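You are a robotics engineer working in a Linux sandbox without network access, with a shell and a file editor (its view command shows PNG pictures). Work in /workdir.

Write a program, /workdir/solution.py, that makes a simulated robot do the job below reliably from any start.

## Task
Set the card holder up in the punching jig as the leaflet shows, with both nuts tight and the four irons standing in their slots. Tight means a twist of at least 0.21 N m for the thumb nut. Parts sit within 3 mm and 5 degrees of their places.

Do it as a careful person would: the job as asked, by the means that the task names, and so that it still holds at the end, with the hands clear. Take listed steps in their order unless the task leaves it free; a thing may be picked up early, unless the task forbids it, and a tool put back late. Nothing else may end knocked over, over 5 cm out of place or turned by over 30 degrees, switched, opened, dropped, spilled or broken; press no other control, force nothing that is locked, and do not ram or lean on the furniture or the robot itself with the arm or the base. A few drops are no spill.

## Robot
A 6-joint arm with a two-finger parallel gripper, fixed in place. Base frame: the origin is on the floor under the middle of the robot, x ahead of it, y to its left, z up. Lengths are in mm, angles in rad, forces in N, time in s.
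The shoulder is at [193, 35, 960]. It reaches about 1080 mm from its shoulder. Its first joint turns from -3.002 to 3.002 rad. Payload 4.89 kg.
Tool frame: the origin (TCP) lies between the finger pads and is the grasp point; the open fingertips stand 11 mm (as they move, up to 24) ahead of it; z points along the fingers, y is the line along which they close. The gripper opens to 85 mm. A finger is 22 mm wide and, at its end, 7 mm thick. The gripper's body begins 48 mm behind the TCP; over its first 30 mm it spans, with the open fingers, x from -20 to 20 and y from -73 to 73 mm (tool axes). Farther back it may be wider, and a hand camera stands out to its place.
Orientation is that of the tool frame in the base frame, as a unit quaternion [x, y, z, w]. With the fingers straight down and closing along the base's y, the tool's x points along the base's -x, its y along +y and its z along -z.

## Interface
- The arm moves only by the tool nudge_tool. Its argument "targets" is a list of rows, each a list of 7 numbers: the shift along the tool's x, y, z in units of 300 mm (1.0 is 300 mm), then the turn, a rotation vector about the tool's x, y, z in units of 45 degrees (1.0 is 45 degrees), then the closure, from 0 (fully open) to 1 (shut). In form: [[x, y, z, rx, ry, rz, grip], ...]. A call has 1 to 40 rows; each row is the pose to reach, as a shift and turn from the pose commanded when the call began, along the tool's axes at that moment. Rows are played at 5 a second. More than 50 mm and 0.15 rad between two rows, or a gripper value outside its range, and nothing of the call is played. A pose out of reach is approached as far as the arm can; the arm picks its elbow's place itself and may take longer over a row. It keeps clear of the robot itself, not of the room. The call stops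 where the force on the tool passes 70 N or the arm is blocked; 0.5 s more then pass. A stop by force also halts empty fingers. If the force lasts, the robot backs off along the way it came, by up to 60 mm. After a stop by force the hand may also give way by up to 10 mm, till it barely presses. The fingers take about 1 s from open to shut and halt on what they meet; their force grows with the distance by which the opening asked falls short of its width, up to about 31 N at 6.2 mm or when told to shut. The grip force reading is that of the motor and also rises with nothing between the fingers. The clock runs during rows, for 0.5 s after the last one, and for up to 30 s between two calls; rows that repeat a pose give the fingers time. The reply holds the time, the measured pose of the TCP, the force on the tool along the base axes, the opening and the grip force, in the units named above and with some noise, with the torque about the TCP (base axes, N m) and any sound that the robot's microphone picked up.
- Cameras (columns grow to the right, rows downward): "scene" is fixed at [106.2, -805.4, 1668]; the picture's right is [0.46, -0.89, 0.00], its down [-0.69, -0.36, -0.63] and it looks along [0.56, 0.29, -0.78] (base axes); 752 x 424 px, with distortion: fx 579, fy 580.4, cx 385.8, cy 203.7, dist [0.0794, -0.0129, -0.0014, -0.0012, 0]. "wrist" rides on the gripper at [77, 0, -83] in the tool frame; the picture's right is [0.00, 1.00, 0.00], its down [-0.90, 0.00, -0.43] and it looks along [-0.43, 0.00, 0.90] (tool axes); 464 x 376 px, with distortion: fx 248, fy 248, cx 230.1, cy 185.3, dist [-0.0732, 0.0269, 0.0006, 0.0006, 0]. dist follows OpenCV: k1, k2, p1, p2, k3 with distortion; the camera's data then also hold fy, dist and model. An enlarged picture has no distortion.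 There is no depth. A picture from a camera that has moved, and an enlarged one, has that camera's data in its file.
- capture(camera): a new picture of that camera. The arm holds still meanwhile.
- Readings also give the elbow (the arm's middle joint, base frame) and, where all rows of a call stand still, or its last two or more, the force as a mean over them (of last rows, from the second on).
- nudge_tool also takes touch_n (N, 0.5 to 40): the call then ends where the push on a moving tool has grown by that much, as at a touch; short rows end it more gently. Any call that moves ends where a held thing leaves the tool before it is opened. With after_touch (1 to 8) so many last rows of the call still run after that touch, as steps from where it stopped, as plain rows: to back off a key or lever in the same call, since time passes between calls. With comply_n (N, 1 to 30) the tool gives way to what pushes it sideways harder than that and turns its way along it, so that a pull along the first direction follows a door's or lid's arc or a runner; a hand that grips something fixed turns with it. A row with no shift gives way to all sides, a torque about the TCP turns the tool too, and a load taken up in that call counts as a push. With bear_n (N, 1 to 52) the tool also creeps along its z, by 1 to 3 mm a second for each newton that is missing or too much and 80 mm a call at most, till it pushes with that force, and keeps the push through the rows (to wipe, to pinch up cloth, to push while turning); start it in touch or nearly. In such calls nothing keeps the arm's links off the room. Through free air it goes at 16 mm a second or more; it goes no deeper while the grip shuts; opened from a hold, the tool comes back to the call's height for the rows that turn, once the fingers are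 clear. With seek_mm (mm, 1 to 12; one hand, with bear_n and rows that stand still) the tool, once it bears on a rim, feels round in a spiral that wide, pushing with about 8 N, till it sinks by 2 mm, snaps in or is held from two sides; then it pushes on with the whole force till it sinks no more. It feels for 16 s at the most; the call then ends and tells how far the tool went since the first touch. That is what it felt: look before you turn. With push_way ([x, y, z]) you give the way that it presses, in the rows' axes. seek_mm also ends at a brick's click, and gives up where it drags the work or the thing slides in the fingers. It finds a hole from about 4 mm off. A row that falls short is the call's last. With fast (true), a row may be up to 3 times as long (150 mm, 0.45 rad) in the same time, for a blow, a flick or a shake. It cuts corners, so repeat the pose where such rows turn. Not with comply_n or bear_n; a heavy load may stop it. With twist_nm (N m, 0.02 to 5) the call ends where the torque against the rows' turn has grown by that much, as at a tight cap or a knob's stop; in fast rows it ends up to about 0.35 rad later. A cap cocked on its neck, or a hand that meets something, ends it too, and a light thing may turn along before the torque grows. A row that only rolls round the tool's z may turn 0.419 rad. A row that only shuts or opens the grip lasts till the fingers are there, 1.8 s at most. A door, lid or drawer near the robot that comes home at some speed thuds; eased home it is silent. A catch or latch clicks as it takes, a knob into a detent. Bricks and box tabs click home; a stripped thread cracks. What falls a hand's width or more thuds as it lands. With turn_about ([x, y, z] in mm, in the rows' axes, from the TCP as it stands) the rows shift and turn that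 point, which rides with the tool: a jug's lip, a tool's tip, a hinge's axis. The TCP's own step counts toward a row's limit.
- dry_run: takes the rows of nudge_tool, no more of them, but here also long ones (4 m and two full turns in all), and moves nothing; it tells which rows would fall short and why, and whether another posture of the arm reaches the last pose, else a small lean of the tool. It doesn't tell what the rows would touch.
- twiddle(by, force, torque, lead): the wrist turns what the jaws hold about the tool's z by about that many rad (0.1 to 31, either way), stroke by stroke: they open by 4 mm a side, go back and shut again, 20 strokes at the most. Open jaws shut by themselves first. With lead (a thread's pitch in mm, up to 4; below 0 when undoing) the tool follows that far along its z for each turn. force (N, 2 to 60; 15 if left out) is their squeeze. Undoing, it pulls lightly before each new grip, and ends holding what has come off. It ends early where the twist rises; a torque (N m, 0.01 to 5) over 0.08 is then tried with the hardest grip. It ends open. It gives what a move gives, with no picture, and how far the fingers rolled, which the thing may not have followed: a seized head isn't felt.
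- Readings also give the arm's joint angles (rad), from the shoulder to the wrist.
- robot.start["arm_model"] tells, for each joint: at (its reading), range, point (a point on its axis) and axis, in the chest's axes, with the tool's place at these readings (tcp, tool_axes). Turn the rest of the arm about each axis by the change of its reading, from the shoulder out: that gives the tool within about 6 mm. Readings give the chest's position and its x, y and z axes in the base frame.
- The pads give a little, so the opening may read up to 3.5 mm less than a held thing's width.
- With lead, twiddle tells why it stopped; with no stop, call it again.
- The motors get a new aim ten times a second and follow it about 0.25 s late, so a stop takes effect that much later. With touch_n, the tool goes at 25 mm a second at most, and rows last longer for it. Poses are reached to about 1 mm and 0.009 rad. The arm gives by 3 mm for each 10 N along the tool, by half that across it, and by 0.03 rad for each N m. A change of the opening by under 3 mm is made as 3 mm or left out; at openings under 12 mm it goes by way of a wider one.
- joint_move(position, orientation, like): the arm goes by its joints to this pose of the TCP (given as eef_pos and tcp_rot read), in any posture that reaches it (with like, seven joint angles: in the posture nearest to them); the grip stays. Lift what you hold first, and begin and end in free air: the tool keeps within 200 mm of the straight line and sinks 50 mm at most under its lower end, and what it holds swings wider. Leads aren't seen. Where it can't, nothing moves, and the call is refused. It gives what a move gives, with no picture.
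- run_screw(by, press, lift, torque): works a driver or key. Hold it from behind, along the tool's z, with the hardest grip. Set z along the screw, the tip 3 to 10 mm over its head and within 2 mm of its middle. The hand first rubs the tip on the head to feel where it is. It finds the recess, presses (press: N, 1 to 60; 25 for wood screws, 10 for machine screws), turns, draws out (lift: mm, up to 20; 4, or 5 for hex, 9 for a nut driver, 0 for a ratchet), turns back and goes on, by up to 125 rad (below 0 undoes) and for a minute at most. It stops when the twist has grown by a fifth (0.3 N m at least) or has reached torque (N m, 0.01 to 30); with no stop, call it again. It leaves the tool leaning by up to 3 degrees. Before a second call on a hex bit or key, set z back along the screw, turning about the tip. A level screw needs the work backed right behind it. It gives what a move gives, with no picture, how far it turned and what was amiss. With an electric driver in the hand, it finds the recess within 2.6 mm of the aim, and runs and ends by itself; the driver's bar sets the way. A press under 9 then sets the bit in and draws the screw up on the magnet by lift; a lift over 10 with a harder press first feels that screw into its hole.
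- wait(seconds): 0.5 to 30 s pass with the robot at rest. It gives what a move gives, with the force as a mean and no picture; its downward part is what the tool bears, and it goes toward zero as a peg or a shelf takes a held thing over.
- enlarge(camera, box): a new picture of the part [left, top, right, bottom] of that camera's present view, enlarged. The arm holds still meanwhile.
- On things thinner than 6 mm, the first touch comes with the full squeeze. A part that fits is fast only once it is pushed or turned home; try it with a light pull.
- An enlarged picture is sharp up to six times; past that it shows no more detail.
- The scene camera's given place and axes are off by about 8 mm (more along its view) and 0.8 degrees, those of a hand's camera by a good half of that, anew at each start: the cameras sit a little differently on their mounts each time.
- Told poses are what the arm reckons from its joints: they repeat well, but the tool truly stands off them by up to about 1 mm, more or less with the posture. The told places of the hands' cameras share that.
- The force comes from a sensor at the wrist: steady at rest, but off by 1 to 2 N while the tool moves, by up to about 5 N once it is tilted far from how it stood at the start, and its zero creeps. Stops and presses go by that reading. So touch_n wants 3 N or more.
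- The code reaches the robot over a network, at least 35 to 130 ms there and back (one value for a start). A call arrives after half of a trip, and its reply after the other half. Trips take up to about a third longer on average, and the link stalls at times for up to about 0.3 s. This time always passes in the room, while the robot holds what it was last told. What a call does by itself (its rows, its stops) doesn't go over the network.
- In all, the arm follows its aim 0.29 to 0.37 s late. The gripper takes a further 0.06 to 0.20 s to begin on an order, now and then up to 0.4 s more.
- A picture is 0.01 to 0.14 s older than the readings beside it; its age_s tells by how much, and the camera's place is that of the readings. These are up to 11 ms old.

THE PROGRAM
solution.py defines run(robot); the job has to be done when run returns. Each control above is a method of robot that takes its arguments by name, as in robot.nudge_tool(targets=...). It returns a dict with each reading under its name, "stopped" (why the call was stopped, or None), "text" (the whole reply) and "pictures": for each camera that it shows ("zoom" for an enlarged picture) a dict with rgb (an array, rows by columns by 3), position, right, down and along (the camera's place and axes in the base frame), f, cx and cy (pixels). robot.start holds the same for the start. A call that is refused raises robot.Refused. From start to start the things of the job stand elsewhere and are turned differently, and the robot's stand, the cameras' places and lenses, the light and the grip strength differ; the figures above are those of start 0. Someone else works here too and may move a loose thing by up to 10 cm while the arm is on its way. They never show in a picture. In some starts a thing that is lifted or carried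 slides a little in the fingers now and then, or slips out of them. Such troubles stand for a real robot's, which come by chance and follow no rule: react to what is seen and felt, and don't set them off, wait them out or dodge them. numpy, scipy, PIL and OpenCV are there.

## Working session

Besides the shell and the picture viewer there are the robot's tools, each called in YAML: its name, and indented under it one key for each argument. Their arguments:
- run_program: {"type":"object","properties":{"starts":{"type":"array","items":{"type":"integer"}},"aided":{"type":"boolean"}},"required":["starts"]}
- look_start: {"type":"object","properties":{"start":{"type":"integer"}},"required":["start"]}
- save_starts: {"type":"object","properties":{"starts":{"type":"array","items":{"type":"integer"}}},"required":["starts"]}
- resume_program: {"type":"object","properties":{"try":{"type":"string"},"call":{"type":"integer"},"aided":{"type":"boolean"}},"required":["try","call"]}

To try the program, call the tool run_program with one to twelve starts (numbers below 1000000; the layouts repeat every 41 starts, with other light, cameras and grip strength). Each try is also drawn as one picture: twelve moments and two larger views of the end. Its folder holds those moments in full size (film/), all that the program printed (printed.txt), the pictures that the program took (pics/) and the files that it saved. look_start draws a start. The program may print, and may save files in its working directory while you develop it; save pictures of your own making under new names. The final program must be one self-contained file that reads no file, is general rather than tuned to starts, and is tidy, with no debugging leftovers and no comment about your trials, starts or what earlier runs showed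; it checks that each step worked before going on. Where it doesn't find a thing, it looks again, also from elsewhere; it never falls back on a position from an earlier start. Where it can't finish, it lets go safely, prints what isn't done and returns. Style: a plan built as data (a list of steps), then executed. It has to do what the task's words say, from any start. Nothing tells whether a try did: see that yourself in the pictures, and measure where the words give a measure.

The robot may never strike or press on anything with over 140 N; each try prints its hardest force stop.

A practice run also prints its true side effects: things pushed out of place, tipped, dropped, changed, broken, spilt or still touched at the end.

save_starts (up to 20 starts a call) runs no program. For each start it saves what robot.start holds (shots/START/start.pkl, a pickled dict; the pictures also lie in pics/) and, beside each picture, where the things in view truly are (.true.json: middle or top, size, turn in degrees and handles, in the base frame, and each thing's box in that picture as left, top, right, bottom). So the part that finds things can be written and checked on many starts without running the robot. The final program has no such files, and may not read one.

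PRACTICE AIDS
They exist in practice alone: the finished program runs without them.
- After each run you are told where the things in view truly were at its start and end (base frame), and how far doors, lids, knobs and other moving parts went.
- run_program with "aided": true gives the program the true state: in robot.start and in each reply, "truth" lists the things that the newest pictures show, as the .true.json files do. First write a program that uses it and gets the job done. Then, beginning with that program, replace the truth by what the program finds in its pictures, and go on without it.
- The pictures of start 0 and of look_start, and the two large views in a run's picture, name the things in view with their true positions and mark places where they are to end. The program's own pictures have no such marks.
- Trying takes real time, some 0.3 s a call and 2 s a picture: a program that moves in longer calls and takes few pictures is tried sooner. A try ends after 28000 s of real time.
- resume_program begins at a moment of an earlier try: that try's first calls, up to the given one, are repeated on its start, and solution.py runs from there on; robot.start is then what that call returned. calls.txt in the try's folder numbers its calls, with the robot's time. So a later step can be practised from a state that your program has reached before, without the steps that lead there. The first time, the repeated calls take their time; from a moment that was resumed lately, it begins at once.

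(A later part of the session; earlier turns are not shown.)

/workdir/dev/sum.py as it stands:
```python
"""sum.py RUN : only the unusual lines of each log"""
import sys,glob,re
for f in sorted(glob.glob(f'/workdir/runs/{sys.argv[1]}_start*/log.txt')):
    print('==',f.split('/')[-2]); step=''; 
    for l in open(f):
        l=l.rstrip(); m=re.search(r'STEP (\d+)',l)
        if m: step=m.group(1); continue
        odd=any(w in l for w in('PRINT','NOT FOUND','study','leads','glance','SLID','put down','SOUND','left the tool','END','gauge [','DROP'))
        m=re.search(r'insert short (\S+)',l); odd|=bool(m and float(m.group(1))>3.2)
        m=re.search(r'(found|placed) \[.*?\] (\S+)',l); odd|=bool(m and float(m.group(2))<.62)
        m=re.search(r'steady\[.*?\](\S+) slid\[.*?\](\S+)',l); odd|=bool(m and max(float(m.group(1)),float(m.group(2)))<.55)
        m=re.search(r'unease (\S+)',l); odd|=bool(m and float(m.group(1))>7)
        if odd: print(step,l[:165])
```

```bash
cd /workdir && python3 dev/sum.py 060 2>&1 | head -150; ls runs | tail -20
```

```text
== 060_start330
1  40   66s    STOP nudge_tool stopped in row 5: the held thing left the tool; the commanded pose is  [606.0, 162.7, 807.6]
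1  40   66s PRINT lay the punching pad: the arm stopped: stopped in row 5: the held thing left the tool; the commanded pose is now the measured one
1  48   77s  study [606.1 162.7 764.9 y-95.9 t0.0] -> OK [608.6 162.5 765.3 y-96.3 t0.4] margin 0.28 T[-0.6 -0.5 -0.3] y0 t0
1  68  114s  insert short 3.4 [0.1 0.1] [0.4, 0.6, 0.8]
3 107  177s DROP at row 34
4 128  210s    STOP nudge_tool INJECTED: the held thing left the tool [626.9, -226.6, 808.0]
4 128  210s PRINT lay the brown pocket panel: the brown pocket panel has left the fingers
4 136  219s  study [628.9 -229.6 777.8 y-172.7 t0.0] -> OK [628.6 -229.9 778.3 y-174.4 t0.3] margin 0.30 T[-0.6 -1.1 -0.3] y0 t0
6 150  245s  glance iron tray 0.60 [-3.0 1.6 0.0 y0.1 t0.0]
6 161  262s  glance punching jig 0.24 [-0.8 0.9 0.0 y0.4 t0.0]
7 179  290s  glance iron tray 0.57 [-3.3 1.3 0.0 y0.1 t0.0]
7 198  320s DROP at row 12
8 202  325s  glance iron tray 0.76 [-4.0 1.6 0.0 y0.1 t0.0]
8 211  340s    STOP nudge_tool INJECTED: the held thing left the tool [571.1, -340.4, 839.2]
8 211  340s PRINT lay the right fibre washer: the arm stopped: INJECTED: the held thing left the tool
8 220  351s  study [574.9 -236.8 787.3 y-82.6 t0.0] -> no [586.3 -220.9 782.7 y-89.3 t0.0] margin -0.35 T[95.7 -2.1  4.3] y3 t0
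8 226  355s  leads 545,-453,t0 698,-218,t0
8 232  362s  study [544.9 -452.8 761.8 y0.0 t0.0] -> OK [545.1 -454.0 759.6 y-3.9 t0.1] margin 0.34 T[-1.1 -0.  -0.6] y-88 t0
8 256  398s DROP at row 34
9 260  404s  glance iron tray 0.66 [-3.8 2.4 0.0 y0.1 t0.0]
9 274  426s  held SLID steady 0.36 drop 4.0 ahead -0.0 best 0.66 gap 26.8 T[-1.6  0.7 -0.2] y-15 t1
9 276  430s    STOP nudge_tool INJECTED: the held thing left the tool [682.7, -223.8, 850.3]
9 276  430s PRINT start the left thumb nut: the thumb nut has left the fingers
9 284  440s  study [683.4 -223.0 826.6 y-82.7 t0.0] -> OK [683.0 -222.4 825.9 y-90.0 t0.6] margin 0.35 T[-0.8 -0.5  0.1] y-8 t0
11 309  587s  glance iron tray 0.78 [-3.5 2.7 0.0 y0.1 t0.0]
19 493 1016s  gauge [-0.0 -0.2 0.0 y-0.1 t0.0] -> [0.4 -0.5 0.0 y-0.1 t0.0] jig [-0.5 0.1 0.0 y-0.0 t0.0] 0.86 0.83 T[-0.8 -0.5  0.2] y-0 t0 T[-1.3 -0.9 -1.8] y-0 t0
21 523 1064s  NOT FOUND [534.2 -615.1 860.0 y-90.6 t0.0] 0.88 T[-2.2 -0.9  0. ] y-0 t2
21 560 1122s DROP at row 37
22 563 1126s  NOT FOUND [537.7 -571.4 860.1 y-91.1 t0.0] 0.92 T[-2.7  0.4 -0.1] y0 t2
22 578 1150s    STOP nudge_tool INJECTED: the held thing left the tool [642.1, -213.9, 919.6]
22 578 1150s PRINT stand the left wide stitching iron: the arm stopped: INJECTED: the held thing left the tool
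22 586 1160s  study [643.0 -213.6 882.8 y-172.7 t0.0] -> OK [641.7 -209.4 882.7 y-172.8 t2.4] margin 0.52 T[-1.  -0.4 -0.8] y-0 t2
23 589 1167s  NOT FOUND [539.9 -662.0 860.0 y-91.2 t0.0] 0.83 T[-2.9  0.   0. ] y0 t3
23 601 1186s  held SLID steady 0.50 drop 19.8 ahead 0.0 best 0.77 gap 8.0 T[-0.2 -0.6 -2.7] y-0 t1
23 617 1213s END real 1390s
== 060_start334
3  88  143s DROP at row 30
4 106  168s    STOP nudge_tool INJECTED: the held thing left the tool [657.9, -220.9, 812.5]
4 106  168s PRINT lay the brown pocket panel: the brown pocket panel has left the fingers
4 114  178s  study [661.7 -221.1 778.3 y-99.0 t0.0] -> OK [661.7 -221.1 777.7 y-98.8 t5.5] margin 0.16 T[0.2 0.1 0.3] y-0 t0
6 140  220s  glance punching jig 0.30 [0.1 0.1 0.0 y-0.1 t0.0]
7 173  268s DROP at row 16
8 186  289s    STOP nudge_tool INJECTED: the held thing left the tool [652.7, -274.7, 839.8]
8 186  289s PRINT lay the right fibre washer: the arm stopped: INJECTED: the held thing left the tool
8 194  298s  study [653.2 -275.4 787.8 y-9.1 t0.0] -> no [652.5 -254.8 750.7 y-2.4 t4.1] margin -0.30 T[18.5 86.6 36.3] y-37 t0
8 200  301s  leads 573,-358,t0 678,-162,t0
8 206  308s  study [572.6 -358.3 762.3 y0.0 t0.0] -> OK [572.2 -358.8 758.9 y-2.6 t2.4] margin 0.43 T[-0.2 -0.1  0.1] y-27 t180
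8 206  308s  grasp unease 14.2 lean 0.04 wrist 0.5
8 213  318s    STOP nudge_tool stopped in row 3: the held thing left the tool; the commanded pose is  [572.1, -358.3, 783.7]
8 213  318s PRINT lay the right fibre washer: the fingers missed the fibre washer
8 221  327s  study [572.2 -359.2 758.4 y-2.6 t2.4] -> OK [581.3 -357.0 760.1 y9.2 t0.1] margin 0.39 T[ 0.7 -1.  -1.1] y-37 t180
8 221  327s  grasp unease 17.1 lean 0.12 wrist -0.7
8 228  339s PRINT lay the right fibre washer: the fingers missed the fibre washer
8 236  348s  study [581.9 -357.2 759.3 y9.2 t0.1] -> OK [582.1 -358.9 760.2 y20.9 t0.0] margin 0.43 T[ 0.9 -1.1 -1.2] y-49 t180
8 236  348s  grasp unease 16.3 lean 0.00 wrist 0.4
8 243  358s PRINT lay the right fibre washer: the fingers met something on their way down
8 251  367s  study [582.7 -358.9 759.5 y20.9 t0.0] -> OK [582.3 -359.0 760.1 y31.9 t0.0] margin 0.40 T[ 0.7 -1.  -1.1] y-60 t180
8 251  367s  grasp unease 16.9 lean 0.00 wrist -1.1
8 254  372s  found [582.5 -359.0 759.7 y31.9 t0.0] 0.54 T[ 0.5 -1.  -0.7] y-60 t180
8 257  376s PRINT lay the right fibre washer: the fingers met something on their way down
8 265  386s  study [582.5 -359.0 759.7 y31.9 t0.0] -> OK [582.5 -359.1 760.0 y33.2 t2.1] margin 0.41 T[ 0.5 -0.9 -1. ] y-61 t180
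8 265  386s  grasp unease 17.3 lean 0.04 wrist -0.1
8 273  397s PRINT lay the right fibre washer: the fingers met something on their way down
8 281  406s  study [582.7 -359.0 759.3 y33.2 t2.1] -> OK [582.4 -359.0 760.0 y31.8 t1.7] margin 0.43 T[ 0.6 -0.9 -1. ] y-60 t180
8 281  406s  grasp unease 17.5 lean 0.03 wrist -0.6
8 287  414s PRINT lay the right fibre washer: the fingers met something on their way down
8 295  423s  study [582.6 -359.1 759.3 y31.8 t1.7] -> OK [582.3 -359.2 759.8 y43.8 t0.0] margin 0.40 T[ 0.7 -0.8 -0.8] y-72 t180
8 295  423s  grasp unease 17.7 lean 0.00 wrist 1.6
8 300  432s PRINT lay the right fibre washer: the fingers met something on their way down
8 308  443s  study [582.3 -359.2 759.3 y43.8 t0.0] -> OK [582.2 -359.1 760.1 y41.7 t1.0] margin 0.43 T[ 0.8 -0.9 -1.1] y-70 t180
8 308  443s  grasp unease 18.1 lean 0.14 wrist 1.1
8 314  453s PRINT lay the right fibre washer: the fingers met something on their way down
8 322  463s  study [582.6 -359.2 759.5 y41.7 t1.0] -> OK [582.4 -359.0 760.2 y26.6 t0.0] margin 0.46 T[ 0.6 -1.  -1.2] y-55 t180
8 322  463s  grasp unease 25.3 lean 0.12 wrist 0.6
8 329  473s PRINT lay the right fibre washer: the fingers met something on their way down
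8 337  482s  study [582.7 -359.3 759.5 y26.6 t0.0] -> OK [582.3 -358.9 760.3 y25.7 t0.0] margin 0.40 T[ 0.7 -1.1 -1.3] y-54 t180
8 337  482s  grasp unease 26.0 lean 0.12 wrist 1.1
8 343  492s PRINT lay the right fibre washer: the fingers met something on their way down
8 351  502s  study [582.4 -359.2 759.5 y25.7 t0.0] -> OK [582.5 -359.3 759.2 y24.1 t0.0] margin 0.40 T[ 0.5 -0.7 -0.2] y-52 t180
8 351  502s  grasp unease 31.5 lean 0.24 wrist -0.2
8 357  510s PRINT lay the right fibre washer: the fingers met something on their way down
8 359  514s PRINT FAILED STEP
8 360  517s DROP at row 13
9 371  534s    STOP nudge_tool INJECTED: the held thing left the tool [625.7, -402.6, 876.1]
9 371  534s PRINT start the left thumb nut: the arm stopped: INJECTED: the held thing left the tool
9 378  539s  leads 570,-518,t180 570,-510,t0
9 391  554s  study [569.9 -512.1 774.2 y177.4 t173.6] -> OK [570.5 -511.8 773.8 y-172.2 t171.1] margin 0.18 T[  1.9   0.3 -19.2] y83 t0
9 391  554s  study [570.2 -517.7 758.3 y180.0 t180.0] -> OK [570.5 -511.8 773.8 y-172.2 t171.1] margin 0.18 T[  1.9   0.3 -19.2] y83 t0
9 391  554s  grasp unease 100.1 lean 0.00 wrist 0.1
9 391  554s  grasp unease 11.8 lean 0.60 wrist 1.0
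9 409  600s  put down [500.8 203.5 768.8 y1.7 t100.4]
9 421  614s  study [483.5 202.3 763.2 y0.4 t101.5] -> no [483.2 202.2 762.9 y5.0 t100.8] margin -0.22 T[ 0.6 -6.7  1.2] y70 t73
9 421  614s  study [500.8 203.5 768.8 y1.7 t100.4] -> no [483.5 202.3 763.2 y0.4 t101.5] margin -0.14 T[ 0.3 -5.6  0.7] y75 t73
9 427  618s  leads 498,197,t73 498,198,t73 498,197,t73
9 433  625s  study [513.0 198.0 774.8 y-175.3 t73.3] -> OK [512.9 197.0 774.1 y-179.1 t67.0] margin 0.04 T[ 0.3  0.3 -1.1] y74 t73
9 447  652s  put down [516.6 203.9 788.0 y1.2 t0.1]
9 453  658s  study [516.6 203.9 788.0 y1.2 t0.1] -> OK [515.7 204.2 785.8 y2.2 t3.2] margin 0.27 T[-0.6 -0.4  0.2] y44 t0
16 839 1544s PRINT tighten the right thumb nut: the nut does not come to a stop
19 1027 1870s  gauge [0.0 0.1 0.0 y0.1 t0.0] -> [0.0 -0.0 0.0 y0.1 t0.0] jig [0.0 0.8 0.0 y-0.0 t0.0] 0.85 0.80 T[-0.1 -0.4 -0.3] y0 t0 T[-0.  -0.3 -2.3] y0 t0
20 1030 1874s  NOT FOUND [480.2 -466.6 860.6 y-87.5 t0.0] 0.97 T[-2.2 -1.4 -0.6] y-2 t4
21 1064 1924s  glance iron tray 0.77 [-0.8 4.6 0.0 y-1.0 t0.0]
21 1064 1924s  NOT FOUND [475.4 -558.8 860.3 y-88.6 t0.0] 0.77 T[ 8.6  0.8 -0.3] y-1 t4
21 1069 1929s  study [475.4 -558.8 860.3 y-88.6 t0.0] -> OK [487.8 -557.7 859.8 y-90.1 t4.6] margin 0.48 T[ 0.4 -0.3  0. ] y0 t4
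21 1096 1971s DROP at row 15
22 1099 1976s  NOT FOUND [481.8 -521.6 860.1 y-89.4 t0.0] 0.72 T[ 5.2  8.6 -0.1] y0 t4
22 1108 1990s    STOP nudge_tool INJECTED: the held thing left the tool [586.0, -384.5, 957.7]
22 1108 1990s    SOUND heard: thud
22 1108 1990s PRINT stand the left wide stitching iron: the arm stopped: INJECTED: the held thing left the tool
22 1115 1996s  leads 544,-331,t90 520,-331,t90 456,-475,t90 455,-411,t90 612,-467,t90
22 1127 2012s  study [611.9 -328.5 752.3 y34.0 t93.4] -> no [601.3 -325.9 761.6 y25.7 t94.3] margin -0.30 T[  11.  -240.8   -1.5] y-69 t96
22 1127 2012s  study [596.6 -327.8 769.3 y-176.3 t90.0] -> no [611.9 -328.5 752.3 y34.0 t93.4] margin -0.23 T[   0.5 -240.4    8.6] y-77 t96
22 1139 2031s  study [593.4 -328.8 752.5 y37.7 t92.0] -> no [606.7 -325.1 759.3 y25.4 t95.4] margin -0.33 T[   5.5 -241.4   -0.3] y-68 t96
22 1139 2031s  study [572.6 -327.8 769.3 y-176.3 t90.0] -> no [593.4 -328.8 752.5 y37.7 t92.0] margin -0.18 T[  19.1 -239.9    9.6] y-81 t96
22 1145 2040s  study [456.7 -422.9 769.3 y-90.3 t90.0] -> no [449.2 -437.9 778.2 y-80.8 t84.4] margin -0.34 T[  32.4 -113.9   33.9] y-8 t3
22 1150 2047s  study [455.4 -358.9 769.3 y-90.3 t90.0] -> no [452.5 -338.8 758.6 y-112.8 t87.0] margin -0.24 T[ 107.4 -177.8    8.2] y70 t96
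22 1156 2055s  study [610.7 -414.9 769.3 y-88.2 t90.0] -> no [615.7 -432.8 760.3 y86.9 t96.1] margin -0.34 T[-55.2 -84.   -1.9] y50 t96
22 1162 2061s  leads 554,-564,t90 453,-494,t90 452,-425,t90 448,-468,t90 453,-476,t90 456,-573,t90
22 1174 2078s  study [598.8 -604.3 759.8 y-42.6 t95.4] -> OK [598.9 -603.9 759.0 y-46.9 t95.9] margin 0.55 T[-0.4 -0.3 -0.5] y4 t96
22 1174 2078s  study [594.3 -597.6 769.3 y139.8 t90.0] -> OK [598.9 -603.9 759.0 y-46.9 t95.9] margin 0.55 T[-0.4 -0.3 -0.5] y4 t96
22 1174 2078s  grasp unease 18.1 lean 0.45 wrist -0.2
22 1174 2078s  grasp unease 11.4 lean 0.15 wrist -0.3
22 1190 2116s  put down [515.6 256.5 766.7 y29.8 t89.8]
22 1196 2123s  study [515.6 256.5 766.7 y29.8 t89.8] -> OK [515.9 256.6 758.9 y-82.0 t100.1] margin 0.18 T[ 2.   0.1 -4.1] y-7 t96
22 1196 2123s  grasp unease 9.2 lean 1.05 wrist -0.6
22 1210 2151s  held SLID steady 0.39 drop -0.4 ahead -0.3 best 0.53 gap 8.1 T[-0.1  3.5 -1.1] y1 t4
22 1213 2155s  glance punching jig 0.31 [-0.0 0.0 40.1 y0.1 t0.0]
22 1214 2155s  held SLID steady 0.31 drop 0.1 ahead 0.0 best 0.57 gap 8.1 T[ 0.6  2.3 -0.1] y1 t4
22 1222 2167s  insert short 24.5 [ 0.1 -0.4] [1.0, 0.5, -0.7]
22 1227 2171s  held SLID steady 0.37 drop -0.0 ahead -0.2 best 0.58 gap 8.1 T[-0.1  1.2 -1.1] y1 t4
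22 1230 2175s  glance punching jig 0.27 [0.0 -0.2 40.1 y0.0 t0.0]
22 1231 2175s  held SLID steady 0.27 drop 0.5 ahead -0.2 best 0.80 gap 8.1 T[-0.1  0.7  0. ] y1 t3
23 1271 2246s END real 2620s
== 060_start339
3  99  170s  insert short 9.6 [ 0.1 -0.1] [0.4, 0.1, 0.3]
3 112  189s DROP at row 8
4 121  206s    STOP nudge_tool INJECTED: the held thing left the tool [613.3, -90.9, 831.8]
4 121  206s PRINT lay the brown pocket panel: the arm stopped: INJECTED: the held thing left the tool
4 129  216s  study [567.1 -40.1 764.1 y-94.2 t0.0] -> OK [571.9 -33.5 764.3 y-91.9 t1.1] margin 0.34 T[-0.9  0.5  0.7] y-0 t0
4 129  216s  grasp unease 7.1 lean 0.45 wrist 1.0
6 178  303s  glance punching jig 0.18 [0.2 0.2 0.0 y-0.3 t0.0]
6 179  303s  held SLID steady 0.35 drop 4.8 ahead 0.4 best 0.56 gap 19.7 T[ 0.3  0.2 -4. ] y1 t2
7 210  356s DROP at row 13
8 221  374s    STOP nudge_tool INJECTED: the held thing left the tool [669.9, -334.6, 854.2]
8 221  374s PRINT lay the right fibre washer: the arm stopped: INJECTED: the held thing left the tool
8 229  381s  leads 660,-264,t0 576,-405,t0
8 236  390s  study [576.4 -405.0 761.6 y0.0 t0.0] -> OK [576.5 -405.7 759.0 y2.3 t0.1] margin 0.46 T[-0.5 -0.3 -0. ] y86 t0
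8 243  404s    STOP nudge_tool stopped in row 3: the held thing left the tool; the commanded pose is  [578.4, -406.3, 784.0]
8 243  404s PRINT lay the right fibre washer: the fingers missed the fibre washer
8 253  421s  study [575.5 -405.9 758.3 y2.3 t0.1] -> OK [575.6 -415.6 758.6 y12.8 t0.1] margin 0.43 T[-0.6  0.6  0.4] y78 t0
053_start250
053_start254
053_start258
053_start262
054_start247
055_start247
056_start269
056_start291
056_start307
056_start313
056_start316
057_start291
058_start313
059_start316
060_start330
060_start334
060_start339
060_start343
060_start351
060_start356
```

```bash
cd /workdir && wc -l src/*.py && cat dev/mk.py
```

```text
   87 src/a_head.py
  181 src/b_arm.py
  219 src/c_eye.py
   94 src/d_search.py
  285 src/e_things.py
  352 src/f_bench.py
  410 src/g_work.py
 1628 total
"""mk.py [final] [resume=DIR:STEP] [only=python-expr] [extra=file]"""
import sys,glob,pickle
o=dict(a.split('=',1) if '=' in a else (a,1) for a in sys.argv[1:])
s=''.join(open(f).read() for f in sorted(glob.glob('/workdir/src/[a-z]_*.py')))
if 'final' not in o:
    s+=open('/workdir/dev/hook.py').read()
    if 'resume' in o:
        d,k=o['resume'].split(':'); b=open(f'/workdir/runs/{d}/state{k}.pkl','rb').read(); s+='RESUME=%r\n'%b; print('resume at call',pickle.loads(b)['call'])
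    if 'only' in o: s+='ONLY=%s\n'%o['only']
    if 'drops' in o: s+='DROPS=%s\n'%o['drops']
    if 'slides' in o: s+='SLIDES=%s\n'%o['slides']
    if 'seed' in o: s+='SEED=%s\n'%o['seed']
    if 'extra' in o: s+=open(o['extra']).read()
open('/workdir/solution.py','w').write(s); compile(s,'solution.py','exec')
```

```bash
cd /workdir && python3 dev/mk.py final && cat src/a_head.py src/b_arm.py
```

```text
"""Set the card holder up in the punching jig, in the order that the leaflet shows.

Lengths are in mm and angles in rad. A pose is a 4x4 matrix. A part's frame lies in the
middle of its top face, with x along its long side and z up.
"""
import math
from contextlib import suppress
from dataclasses import dataclass, replace
from functools import lru_cache
from itertools import product
from operator import itemgetter

import cv2
import numpy as np
from scipy.ndimage import gaussian_filter1d
from scipy.spatial.distance import cdist
from scipy.spatial.transform import Rotation


class Trouble(Exception):
    """A step did not work as it should."""


BY_SCORE = itemgetter(0)    # for choosing among pairs of a score and a pose


# ---------------------------------------------------------------- geometry

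UP = np.array([0.0, 0.0, 1.0])


def wrap(angle, period=2 * math.pi):
    return (angle + period / 2) % period - period / 2


def unit(vectors):
    return vectors / (np.linalg.norm(vectors, axis=-1, keepdims=True) + 1e-12)


def turned(vector):
    return cv2.Rodrigues(np.asarray(vector, float))[0]


def turn_of(matrix):
    return Rotation.from_matrix(matrix).as_rotvec()


def frame(place, axes):
    pose = np.eye(4)
    pose[:3, :3], pose[:3, 3] = axes, place
    return pose


def level(x, y, z, yaw=0.0):
    return frame((x, y, z), turned((0, 0, yaw)))


def carry(pose, points):
    return np.asarray(points, float) @ pose[:3, :3].T + pose[:3, 3]


def yaw_of(pose):
    return math.atan2(pose[1, 0], pose[0, 0])


def tilt_of(pose):
    return math.atan2(math.hypot(pose[0, 2], pose[1, 2]), pose[2, 2])


def stepped(pose, step):
    """The pose, shifted along and turned about its own axes."""
    return pose @ frame(step[:3], turned(step[3:]))


def upright(pose, depth):
    """The pose, set upright about the point so far down its axis."""
    return level(*(carry(pose, (0, 0, -depth)) + depth * UP), yaw_of(pose))


def seen_from(base, pose):
    return np.linalg.inv(base) @ pose


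def apart(a, b):
    """Level distance between two poses."""
    return float(np.linalg.norm(a[:2, 3] - b[:2, 3]))


# ---------------------------------------------------------------- the arm

FINGERS_DOWN = frame((0, 0, 0), np.diag([-1.0, 1.0, -1.0]))
FULL_GAP = 85.0
CAMERA_PLACE = (77, 0, -83)     # in the tool's frame
FELL_SHORT = "it fell short"
WRIST_RANGE = 2.95
WRIST_BACK, WRIST_LINK, STRETCH = 242.0, 100.0, 810.0


def tip_reach(gap):
    """How far the fingertips stand ahead of the TCP at this opening."""
    return float(np.interp(gap, (0, 15, 30, 50, 60, 70.4, 78, 85), (24, 24.2, 23.7, 21.2, 19.1, 16.2, 13.6, 10.9)))


def tool_at(place, yaw, lean=0.0):
    """Fingers down, or leaning the way of yaw; the hand camera stands behind the TCP and looks that way."""
    return stepped(level(*place, yaw), (0, 0, 0, 0, -lean, 0)) @ FINGERS_DOWN


def heading(tool):
    return math.atan2(-tool[0, 1], tool[1, 1])


def lean_of(tool):
    return math.pi - tilt_of(tool)


def raised(pose, height):
    return level(0, 0, height) @ pose


def moved_by(tool, ahead, aside):
    return level(*turned(heading(tool) * UP) @ (ahead, aside, 0)) @ tool


def at_height(pose, z):
    return raised(pose, z - pose[2, 3])


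class Arm:
    """Moves to poses in the base frame. Rows count from the commanded pose, which is not
    told, so a small Kalman filter keeps track of it from the measured ones."""

    SCATTER = np.diag([0.35 ** 2] * 2 + [0.6 ** 2] + [0.003 ** 2] * 3)

    def __init__(self, robot):
        self.robot = robot
        model = robot.start["arm_model"]
        self.axis = np.array(model["point"][0][:2]) + robot.start["chest position"][:2]
        self.shoulder_z = robot.start["chest position"][2]
        self.side = abs(np.dot(np.subtract(model["tcp"], model["point"][0]), model["axis"][1]))
        self.opening = robot.start["finger_gap"]
        self.lost_at = None
        self.read(robot.start)
        self.resync()

    def read(self, reply):
        self.reply = reply
        self.pose = frame(reply["eef_pos"], Rotation.from_quat(reply["tcp_rot"]).as_matrix())
        self.gap = reply["finger_gap"]
        self.twist = reply["moment"][2]
        self.joints = reply["joint angles"]
        return reply

    def resync(self):
        self.aim, self.doubt = self.pose.copy(), 4 * self.SCATTER

    def polar(self, place):
        x, y = np.asarray(place)[:2] - self.axis
        return math.hypot(x, y), math.atan2(y, x)

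    def shoulder_turn(self, place):
        radius, bearing = self.polar(place)
        return bearing - math.asin(min(1.0, self.side / radius))

    def wrist(self, tool):
        """The middles of the wrist's outer and inner joint, and the inner one's axis."""
        outer = carry(tool, (0, 0, -WRIST_BACK))
        turn = self.shoulder_turn(outer)
        across = np.array([-math.sin(turn), math.cos(turn), 0])
        return outer, outer - WRIST_LINK * unit(np.cross(tool[:3, 2], across)), across

    def wrist_turn(self, tool):
        return math.atan2(*self.wrist(tool)[2] @ tool[:3, :2])

    def ceiling(self, tool):
        """The greatest height at which the arm reaches this place with the tool turned so."""
        _, inner, across = self.wrist(at_height(tool, 0))
        out = (inner[:2] - self.axis) @ (across[1], -across[0])
        return self.shoulder_z - inner[2] + math.sqrt(STRETCH ** 2 - out ** 2) if 150 < out < STRETCH else 0.0

    def reaches(self, tool):
        return tool[2, 3] < self.ceiling(tool) and abs(self.wrist_turn(tool)) < WRIST_RANGE

    def path(self, goal, stride):
        """Poses from the present aim to the goal: round the robot, and with the wrist in its range."""
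        start = self.aim
        (r0, b0), (r1, b1) = self.polar(start[:3, 3]), self.polar(goal[:3, 3])
        b1 = b0 + wrap(b1 - b0)
        wrist_now = self.joints[6] + wrap(self.wrist_turn(start) - self.joints[6])
        swing = wrap(self.shoulder_turn(goal[:3, 3]) - self.shoulder_turn(start[:3, 3])) - self.wrist_turn(goal) + wrist_now
        swing += wrap(heading(goal) - heading(start) - swing)
        rest = turn_of((turned((0, 0, swing)) @ start[:3, :3]).T @ goal[:3, :3])
        length = math.hypot(r1 - r0, max(r0, r1) * (b1 - b0), goal[2, 3] - start[2, 3])
        count = max(1, math.ceil(length / stride), math.ceil((abs(swing) + np.linalg.norm(rest)) / 0.14))
        shares = np.arange(1, count + 1) / count
        if count > 1 and stride > 15:
            shares = np.r_[0.4 / count, shares[:-1], 1 - 0.3 / count, 1]
        poses = []
        for s in shares:
            radius, bearing = r0 + s * (r1 - r0), b0 + s * (b1 - b0)
            place = (*(self.axis + radius * np.array([math.cos(bearing), math.sin(bearing)])),
                     start[2, 3] + s * (goal[2, 3] - start[2, 3]))
            poses.append(frame(place, turned((0, 0, s * swing)) @ start[:3, :3] @ turned(s * rest)))
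        return poses

    def play(self, poses, **options):
        """One call of rows. Returns why it stopped, or None."""
        start, closure = self.aim, min(1.0, max(0.0, 1 - self.opening / FULL_GAP))
        rows = [[*map(float, step[:3, 3] / 300), *map(float, turn_of(step[:3, :3]) / (math.pi / 4)), closure]
                for step in (seen_from(start, pose) for pose in poses)]
        why = self.read(self.robot.nudge_tool(targets=rows, **options))["stopped"]
        way = poses[-1][:3, 3] - start[:3, 3]
        if why and "left the tool" in why:
            self.lost_at = self.pose
        if why and "row's line" in why and 0 < np.linalg.norm(way) and np.allclose(start[:3, :3], poses[-1][:3, :3], atol=0.01):
            way = way / np.linalg.norm(way)
            self.aim = frame(start[:3, 3] + way * (way @ (self.pose - start)[:3, 3]), start[:3, :3])
            self.doubt[:3, :3] += np.outer(way, way)
        elif why or set(options) - {"touch_n"}:
            self.resync()
        elif np.linalg.norm((self.pose - poses[-1])[:3, 3]) > 5:
            self.resync()
            why = FELL_SHORT
        else:
            self.aim = poses[-1]
            if not options and any(apart(pose, start) > 1.5 or np.abs((pose - start)[2, :2]).sum() > 0.01 for pose in poses):
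                self.track(way)
        return why

    def track(self, way):
        lever = np.eye(6)
        lever[:3, 3:] = np.cross(np.eye(3), way).T
        doubt = lever @ self.doubt @ lever.T + 0.01 * self.SCATTER
        gain = doubt @ np.linalg.inv(doubt + self.SCATTER)
        step = gain @ np.r_[(self.pose - self.aim)[:3, 3], turn_of(self.pose[:3, :3] @ self.aim[:3, :3].T)]
        self.aim = frame(self.aim[:3, 3] + step[:3], turned(step[3:]) @ self.aim[:3, :3])
        self.doubt = (np.eye(6) - gain) @ doubt

    def move(self, *goals, stride=40.0, **options):
        """Go through the goals in turn. Returns why the arm stopped short, or None."""
        for goal in goals:
            poses = self.path(goal, stride)
            size = 40 if np.allclose(goal[:3, :3], self.aim[:3, :3], atol=0.5) and len(poses) < 39 else 20
            for first in range(0, len(poses), size):
                part = poses[first:first + size]
                why = self.play(part + part[-1:], **options)
                if why:
                    return why
        return None

    def settle(self, goal, point, within):
        """The arm comes to rest up to a millimetre off its aim, and elsewhere after each little nod.
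        Nod until this point of the tool stands over its place at the goal."""
        for count in range(12):
            if np.linalg.norm((carry(goal, point) - carry(self.pose, point))[:2]) < within + 0.02 * count:
                return
            nod = stepped(goal, (0, 0, 0, 0.02 * math.cos(2.4 * count), 0.02 * math.sin(2.4 * count), 0))
            self.play([nod, nod, goal, goal])

    def fingers(self, opening):
        self.opening = opening
        return self.play([self.aim] * 3)

    def twiddle(self, **options):
        why = self.read(self.robot.twiddle(**options))["stopped"]
        self.opening = self.gap
        self.resync()
        return why
```

```bash
cd /workdir && cat src/f_bench.py
```

```text
# ---------------------------------------------------------------- at the bench

SEEN = 0.3          # the least agreement at which an outline counts as seen
DOUBT = 0.12        # by how much a doubtful sighting falls short of a sure one
SLIDING = (3, 3, 0, 0, 0, 0.03)     # how the jig or a tray may differ from a guess
FLAT = 2.0          # how high a flat part may stand and still count as lying
STRAY = 250.0       # how far a part may get from where it went missing


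def tinge(view, kind, pose):
    """What a wrong colour takes from a sighting's score. A standing iron mirrors the colours round it."""
    if kind.is_iron() and not fallen(pose):
        return 0.0
    core = [(0, 0, -z) for z in range(4, 92, 4)] if kind.is_iron() else patch(0.7 * kind.half[0], 0.3 * kind.half[1], 0, spacing=7)
    red, _, blue = np.median(tones(view.sample(view.project(carry(pose, [core])))[0]), axis=0)
    return 0.5 * abs(red - blue - np.clip(red - blue, *kind.warmth))


class Bench:
    """What is known of the bench, and moving and looking over it."""

    def __init__(self, robot):
        self.robot, self.arm = robot, Arm(robot)
        self.setbacks = Trouble, robot.Refused, ValueError, cv2.error
        self.lens, self.lens_tool = View(robot.start["pictures"]["wrist"]), self.arm.pose
        self.mount = np.zeros(6)
        self.table = USUAL_BENCH
        self.places = {}
        self.leaflet = np.zeros((0, 3))
        self.loose = []
        self.seated = []
        self.plate_shift = None                 # from its seat, once it lies there
        self.held, self.hold = None, None       # the part in the fingers, and its pose in the tool's frame

    # -------- moving

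    def obstacles(self, but=None, on_jig=True):
        """Points on the tops of all that stands on the bench."""
        tops = [self.leaflet] + [carry(part.pose, part.kind.hull()) for part in self.loose if part is not but]
        if JIG in self.places and on_jig:
            jig = self.places[JIG]
            tops += [carry(jig, [(side * STUD[0], STUD[1], STUD_TOP) for side in (-1, 1)])]
            tops += [carry(jig @ step.seat, step.kind.top()) for step in self.seated]
        return np.concatenate(tops)

    def surroundings(self, part):
        """Close points on all that stands round a part and is higher than its underside."""
        tops = [carry(pose, fixture.relief) for fixture, pose in self.places.items()]
        tops += [carry(pose, patch(*kind.half, 0, spacing=4.0) if kind.crest is None else kind.crest)
                 for kind, pose in [(each.kind, each.pose) for each in self.loose if each is not part]
                 + [(step.kind, self.places[JIG] @ step.seat) for step in self.seated]]
        tops, hull = np.concatenate(tops), carry(part.pose, part.kind.hull())
        under = hull[:, 2].min() - tops[:, 2] if fallen(part.pose) else -part.kind.height - carry(np.linalg.inv(part.pose), tops)[:, 2]
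        return tops[(np.linalg.norm(tops[:, :2] - part.pose[:2, 3], axis=1) < 90) & (under < -0.8)]

    def hand(self, tool, gap):
        """Points on the hand, and on the underside of the wrist."""
        outer, inner, across = self.arm.wrist(tool)
        joints = (outer, inner, inner - self.arm.side * across)
        return np.concatenate([carry(tool, hand_points(gap))] + [patch(45, 45, -60, spacing=30) + joint for joint in joints])

    def safe_height(self, tools):
        """The least height of the TCP at which the hand and its load, even if that slides, pass over everything along these poses."""
        load = carry(self.hold, self.held.kind.hull()) if self.held else np.zeros((0, 3))
        sag = max(0.0, self.held.kind.purchase() - 8) if self.held else 0.0
        tops, height = self.obstacles(), -math.inf
        for tool in (at_height(tool, 0) for tool in tools):
            points = np.concatenate([self.hand(tool, max(self.arm.gap, self.arm.opening)), carry(raised(tool, -sag), load)])
            under = np.where(cdist(points[:, :2], tops[:, :2]) < 17, tops[:, 2], -math.inf).max(1, initial=self.table + 34)
            height = max(height, (under + 10 - points[:, 2]).max())
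        return height

    def move(self, *goals, **options):
        why = self.arm.move(*goals, **options)
        if why:
            raise Trouble(f"the arm stopped: {why}")

    def hop(self, goal):
        """Go up, over everything, and down to the goal or to the least safe height over it. Returns whether the arm reached that far."""
        arm = self.arm
        goal = at_height(goal, min(max(goal[2, 3], self.safe_height([goal])), arm.ceiling(goal)))
        if goal[2, 3] < self.table + 20:
            raise Trouble("the place is out of reach")
        way = [arm.aim] + arm.path(goal, 15)
        height = self.safe_height(way)
        free = [tool for tool in way if arm.ceiling(tool) > height] or [max(way, key=arm.ceiling)]
        stops = [at_height(tool, max(tool[2, 3], min(height, arm.ceiling(tool)))) for tool in (way[0], free[0], free[-1], goal)]
        for stop in stops + [goal]:
            if not np.allclose(stop, arm.aim, atol=0.02):
                why = arm.move(stop, stride=20 if apart(stop, arm.aim) < 3 else 30 if self.held else 40)
                if why and why != FELL_SHORT:
                    raise Trouble(f"the arm stopped: {why}")
                if why and stop is not stops[0]:
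                    return False
        return True

    def travel(self, goal):
        """Hop to the goal. A hand that leans as it turns may swing the wrist out of reach; it then does its turn upright."""
        arm = self.arm
        if self.hop(goal):
            return
        for end in (arm.aim, goal):
            self.hop(self.vantage(end[:3, 3], 170, np.clip(wrap(heading(end) - arm.shoulder_turn(end[:3, 3])), -2.8, 2.8)))
        if not self.hop(goal):
            raise Trouble("the place is out of reach")

    def vantage(self, place, height, turn=0.0, aside=0.0):
        """The hand so high over a place, or as near to that as the arm reaches."""
        arm = self.arm
        radius, bearing = arm.polar(place)
        for out in np.arange(max(radius, 380), 370, -10):
            spot = (*(arm.axis + out * np.array([math.cos(bearing), math.sin(bearing)])), self.table + height)
            tool = tool_at(spot, arm.shoulder_turn(spot) + turn) @ level(0, aside, 0)
            if arm.reaches(raised(tool, 20)):
                return tool
        raise Trouble("the place is out of reach")

    def overlook(self, place, height, turn=0.0):
        self.travel(self.vantage(place, height, turn))
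        return self.look()

    # -------- looking

    def look(self, points=None, margin=0.0):
        """A picture from the hand camera, enlarged on these points."""
        size = np.array(self.lens.rgb.shape[1::-1])
        centre, half = size / 2, size / 2
        if points is not None:
            self.lens.remount(self.mount)
            points = np.concatenate([points + shift for shift in patch(margin, margin, 0)])
            pixels = self.lens.project(carry(self.lens_tool @ np.linalg.inv(self.arm.pose), points))
            low, high = pixels.min(0) - 6, pixels.max(0) + 6
            half = half / np.clip((size / (high - low)).min(), 1, 6)
            centre = np.clip((low + high) / 2, half, size - half)
        reply = self.robot.enlarge(camera="wrist", box=[int(edge) for edge in np.r_[centre - half, centre + half]])
        return View(reply["pictures"]["zoom"], self.mount)

    def sightings(self, view, fixture, centre, radius, cell):
        poses = [level(*centre, self.table + fixture.height, yaw) for yaw in np.arange(0, math.pi, 0.04)]
        return search([view], fixture.outline, poses, radius, cell, 2)

    def find_fixtures(self, wanted):
        """Follow up what the scene camera shows with the hand camera; with no lead, look from elsewhere.
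        Returns the hand camera's picture of each."""
        arm, found, visited = self.arm, {}, []
        scene, bearing = View(self.robot.capture(camera="scene")["pictures"]["scene"]), arm.polar(arm.pose[:3, 3])[1]
        swings = [0.5, -0.5, 1.0, -1.0, 1.5, -1.5, 2.0, -2.0]
        while swings:
            leads = [(score - fixture.score, pose[:3, 3]) for fixture in wanted if fixture not in found
                     for pose, score in self.sightings(scene, fixture, arm.axis, 1000, 5)
                     if score > fixture.score and all(np.linalg.norm(pose[:2, 3] - spot[:2]) > 60 for spot in visited)]
            if leads:
                spot = max(leads, key=BY_SCORE)[1]
            else:
                way = bearing + swings.pop(0)
                spot = arm.axis + 620 * np.array([math.cos(way), math.sin(way)])
            visited.append(spot)
            view = self.overlook(spot, 310)
            for fixture in set(wanted) - set(found):
                pose, score = self.sightings(view, fixture, arm.pose[:2, 3], 330, 3)[0]
                pose, share = refine([view], fixture.outline, pose, (5, 5, 15, 0, 0, 0.05), 8)
                if score > fixture.score and share > SEEN:
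                    self.places[fixture], found[fixture], bearing = pose, view, arm.polar(pose[:3, 3])[1]
            if len(found) == len(wanted):
                return found
            scene = View(self.robot.capture(camera="scene")["pictures"]["scene"])
        raise Trouble("not found: " + ", ".join(fixture.name for fixture in wanted if fixture not in found))

    def note_tray(self, tray, view):
        """Fit the tray, tell its front from its back by what it keeps, and list its parts."""
        view.remount(self.mount)
        pose = refine([view], tray.outline, at_height(self.places[tray], self.table + tray.height), (5, 5, 0, 0, 0, 0.05), 10)[0]

        def stock(pose):
            homes = [(kind, pose @ level(x, y, z - tray.height)) for kind in KINDS if kind.tray is tray for x, y, z in kind.homes]
            return [Part(kind, home, home) for kind, home in homes]

        def evidence(pose):
            return sum(search([view], part.kind.outline, swung(part.kind.outline, part.pose, 0.05), 10, 1.5, 1)[0][1]
                       for part in stock(pose))

        self.places[tray] = max((pose, pose @ level(0, 0, 0, math.pi)), key=evidence)
        self.loose = [part for part in self.loose if part.kind.tray is not tray] + stock(self.places[tray])

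    def feel(self, spot, stroke=None):
        """How much higher than thought a spot in the jig stands, by a light touch. Where it stands high, it gets the stroke."""
        arm = self.arm
        arm.opening = 0
        self.travel(tool_at(spot, arm.shoulder_turn(spot)))
        self.move(at_height(arm.aim, spot[2] + tip_reach(0) + 20), stride=4, touch_n=4)
        if not arm.move(raised(arm.aim, -45), stride=1.5, touch_n=3):
            raise Trouble("the jig was not felt")
        rise = arm.pose[2, 3] - tip_reach(0) - spot[2]
        if stroke is not None and rise > FLAT:
            self.move(level(*stroke) @ arm.aim, stride=0.8)
        self.move(raised(arm.aim, 50), stride=20)
        arm.opening = FULL_GAP
        return rise

    def survey(self):
        """Find the jig and the trays, and set the hand camera right by the jig."""
        arm, views = self.arm, []
        sights = self.find_fixtures((JIG, LEATHER_TRAY, IRON_TRAY))
        for tray in (LEATHER_TRAY, IRON_TRAY):
            self.note_tray(tray, sights[tray])
        self.leaflet = carry(self.places[IRON_TRAY], LEAFLET)
        jig = self.places[JIG]
        for turn, ahead, aside, height in ((0, -15, 85, 190), (0, -15, -85, 190), (1.3, -15, 0, 150), (-2.2, -15, 0, 150),
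                                           (-1.1, -40, 0, 130), (0, -15, 0, 100)):
            self.travel(tool_at(jig[:3, 3] + height * UP, arm.shoulder_turn(jig[:3, 3]) + turn) @ level(-ahead, aside, 0))
            views.append(self.look(carry(jig, JIG.outline.points), 12))
        self.mount, self.places[JIG], share = calibrate(views, JIG.outline, jig)
        if share < 0.6:
            raise Trouble("the jig did not stay where it was seen")
        jig = raised(self.places[JIG], self.feel(self.places[JIG][:3, 3]))
        self.mount, jig, _ = calibrate(views, JIG.outline, jig)
        self.places[JIG] = max((jig, jig @ level(0, 0, 0, math.pi)),
                               key=lambda pose: refine(views, STUD_TOPS, pose, (1, 1, 1, 0, 0, 0.01), 1.5)[1])
        self.table = jig[2, 3] - JIG.height
        for tray in (LEATHER_TRAY, IRON_TRAY):
            self.note_tray(tray, sights[tray])

    def glance(self, fixture):
        """Look at the jig or a tray from here. Returns its pose, or None if it does not show near its place.
        Once the plate hides the jig's edges, the plate's sleeves tell where the jig is."""
        was, outline, offset = self.places[fixture], fixture.outline, np.eye(4)
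        if fixture is JIG and self.plate_shift is not None:
            outline, offset = PLATE.outline, self.plate_shift @ PLATE_SEAT
        pose, share = locate([self.look(carry(was @ offset, outline.points), 10)], outline, was @ offset, SLIDING, 20, 0.2)
        pose = pose @ np.linalg.inv(offset)
        if apart(pose, was) > 2:
            return pose if share > 0.45 else None
        return pose if share > SEEN else was if share > 0.15 else None

    def follow(self, fixture):
        """Look for the jig or a tray from here, or else from above. Returns its pose, and how far it has moved."""
        was, pose = self.places[fixture], self.glance(fixture)
        for turn in (0, 1.2, -1.2):
            if pose is None:
                view = self.overlook(was[:3, 3], 260 if fixture is JIG else 310, turn)
                fit, share = locate([view], fixture.outline, was, SLIDING, 140, 1.5)
                pose = fit if share > SEEN else None
        if pose is None:
            raise Trouble(f"the {fixture.name} is not to be seen")
        return pose, apart(pose, was) + 85 * abs(wrap(yaw_of(pose) - yaw_of(was)))

    def glance_at_jig(self):
        pose = self.glance(JIG)
        self.places[JIG] = self.places[JIG] if pose is None else pose

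    def travel_to_jig(self, goal):
        """Go to the pose that goal() gives from the jig's place, and see that the jig is still there."""
        for _ in range(4):
            self.travel(goal())
            there = self.arm.aim
            self.places[JIG], way = self.follow(JIG)
            if way < 4:
                return None if self.arm.aim is there else self.travel(goal())
        raise Trouble("the jig does not stay in its place")

    def tray_has_moved(self, tray):
        """See whether the tray is still in its place; if not, its parts have gone along."""
        pose, way = self.follow(tray)
        if way > 8:
            shift, self.places[tray] = pose @ np.linalg.inv(self.places[tray]), pose
            for part in self.loose:
                if part.kind.tray is tray:
                    part.home, part.pose = shift @ part.home, part.pose if part.astray else shift @ part.pose
        return way > 8

    # -------- finding what has gone astray

    def study(self, kind, lead, turn=0.0):
        """Look at a lead from two sides, and from two more if in doubt. Returns the best fit, at any height,
        after the margin by which it is surely such a part."""
        shape, views = kind.shape(lead), []
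        middle, cell = middle_of(shape, lead), grain(shape)[0]
        for aside in (-35, 35):
            self.travel(self.vantage(middle, middle[2] - self.table + 80 + size_of(shape), turn, aside))
            views.append(self.look(carry(lead, shape.points), 22))

        def hinge(pose):
            return level(*middle_of(shape, pose), math.atan2(pose[1, 2], pose[0, 2]))

        floor = carry(lead, kind.hull())[:, 2].min() - self.table
        rolls = (0, math.pi / 2) if kind.is_iron() and fallen(lead) else (0,)
        tips = np.array([-5, 0, 5] if fallen(lead) else [0]) / size_of(shape)
        poses = [pose for roll, tip in product(rolls, tips) for pose in
                 swung(shape, stepped(hinge(lead), (0, 0, 0, 0, tip, 0)) @ seen_from(hinge(lead), lead) @ level(0, 0, 0, roll), 0.15)]
        leads = [search(views, shape, [raised(pose, rise - floor) for pose in poses], 20, cell, 1)[0] for rise in range(-3, 45, 3)]
        sigmas = (4, 4, 4, 0.01 if fallen(lead) else 0.15, 0.15, 0.06)
        ranked = [pose for pose, _ in sorted(leads, key=lambda lead: -lead[1])]
        fits = [refine(views, shape, pose, sigmas, reach * cell, hinge(pose)) for pose in ranked[:3] for reach in (2.5, 5)]
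        if not fallen(lead):
            fits += [refine(views, shape, upright(pose, 0), (4, 4, 4, 0.005, 0.005, 0.06), cell) for pose in ranked[:5]]
        pose, share = max(fits, key=lambda fit: fit[1])
        margin = share - tinge(views[0], kind, pose)
        margin += search(views, shape, [pose], 1, cell, 1)[0][1] - 1.3 if kind.is_iron() else -kind.sure - 0.14
        if -2 * DOUBT < margin < 0 and not turn:
            return max((margin, pose), self.study(kind, pose, 1.2), key=BY_SCORE)
        return margin, pose

    def leads(self, kind, spot, turn):
        """What may be such a part, standing or fallen, in the square of 280 mm round a spot; the likeliest first."""
        self.travel(self.vantage(spot, 240, turn))
        found = []
        for corner in patch(70, 70, self.table, spot[:2], spacing=140):
            view = self.look(patch(75, 75, 12) + corner)
            for fall in kind.falls + ((0, 0),) * (not kind.is_iron()):
                pose = level(*corner) @ raised(kind.resting(*fall), 8)
                shape, swing = kind.shape(pose), math.pi if 0 < fall[0] < math.pi else kind.period / 2
                found += [(each, score - tinge(view, kind, each))
                          for each, score in search([view], shape, swung(shape, pose, swing), 75, grain(shape)[0], 3)]
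        return [pose for pose, score in sorted(found, key=lambda lead: -lead[1])[:6] if score > (0.78 if kind.is_iron() else 0.55)]

    def is_other(self, part, pose):
        """Whether this is where a like part is known to be."""
        others = [each.pose for each in self.loose if each.kind.height == part.kind.height and each is not part]
        others += [self.places[JIG] @ step.seat for step in self.seated if step.kind is part.kind]
        middles = [carry(each, (0, 0, -part.kind.height / 2)) for each in [pose] + others]
        return any(np.linalg.norm((middle - middles[0]) * (1, 1, 0.3)) < 12 for middle in middles[1:])

    def hunt(self, part, seat):
        """Look for a lost part where it lay last and where it was to go, and all round where it went missing.
        It may be half hidden: with no sure sighting the best one counts, the more readily the longer the hunt goes on."""
        part.hunts += 1
        kind, tried, best = part.kind, [], (-DOUBT * min(part.hunts, 3), None)
        self.arm.opening = FULL_GAP

        def leads():
            yield from (pose for pose in (part.pose, seat) if apart(pose, part.lost_near) < 120)
            for x, y, turn in [(0, 0, 0), *product((-110, 110), (-110, 110), [0]), (0, 0, 1.5)]:
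                found = self.leads(kind, part.lost_near[:3, 3] + (x, y, 0), turn)
                yield from (pose for pose in found if apart(pose @ level(0, 0, -kind.height / 2), part.lost_near) < STRAY)
            yield from (part.pose, part.home, seat)

        for lead in leads():
            hull = carry(lead, kind.hull())
            if self.is_other(part, lead) or any(np.abs(hull - each).max() < 6 for each in tried):
                continue
            tried.append(hull)
            sighting = self.study(kind, lead)
            if sighting[0] > best[0] and not self.is_other(part, sighting[1]):
                best = sighting
            if best[0] > 0:
                break
        if best[1] is None:
            raise Trouble(f"the {kind.name} is not to be found")
        part.pose, part.lost_near, part.hunts = best[1], None, 0
        part.astray = fallen(part.pose) or np.linalg.norm((part.pose - part.home)[:3, 3]) > 5
```

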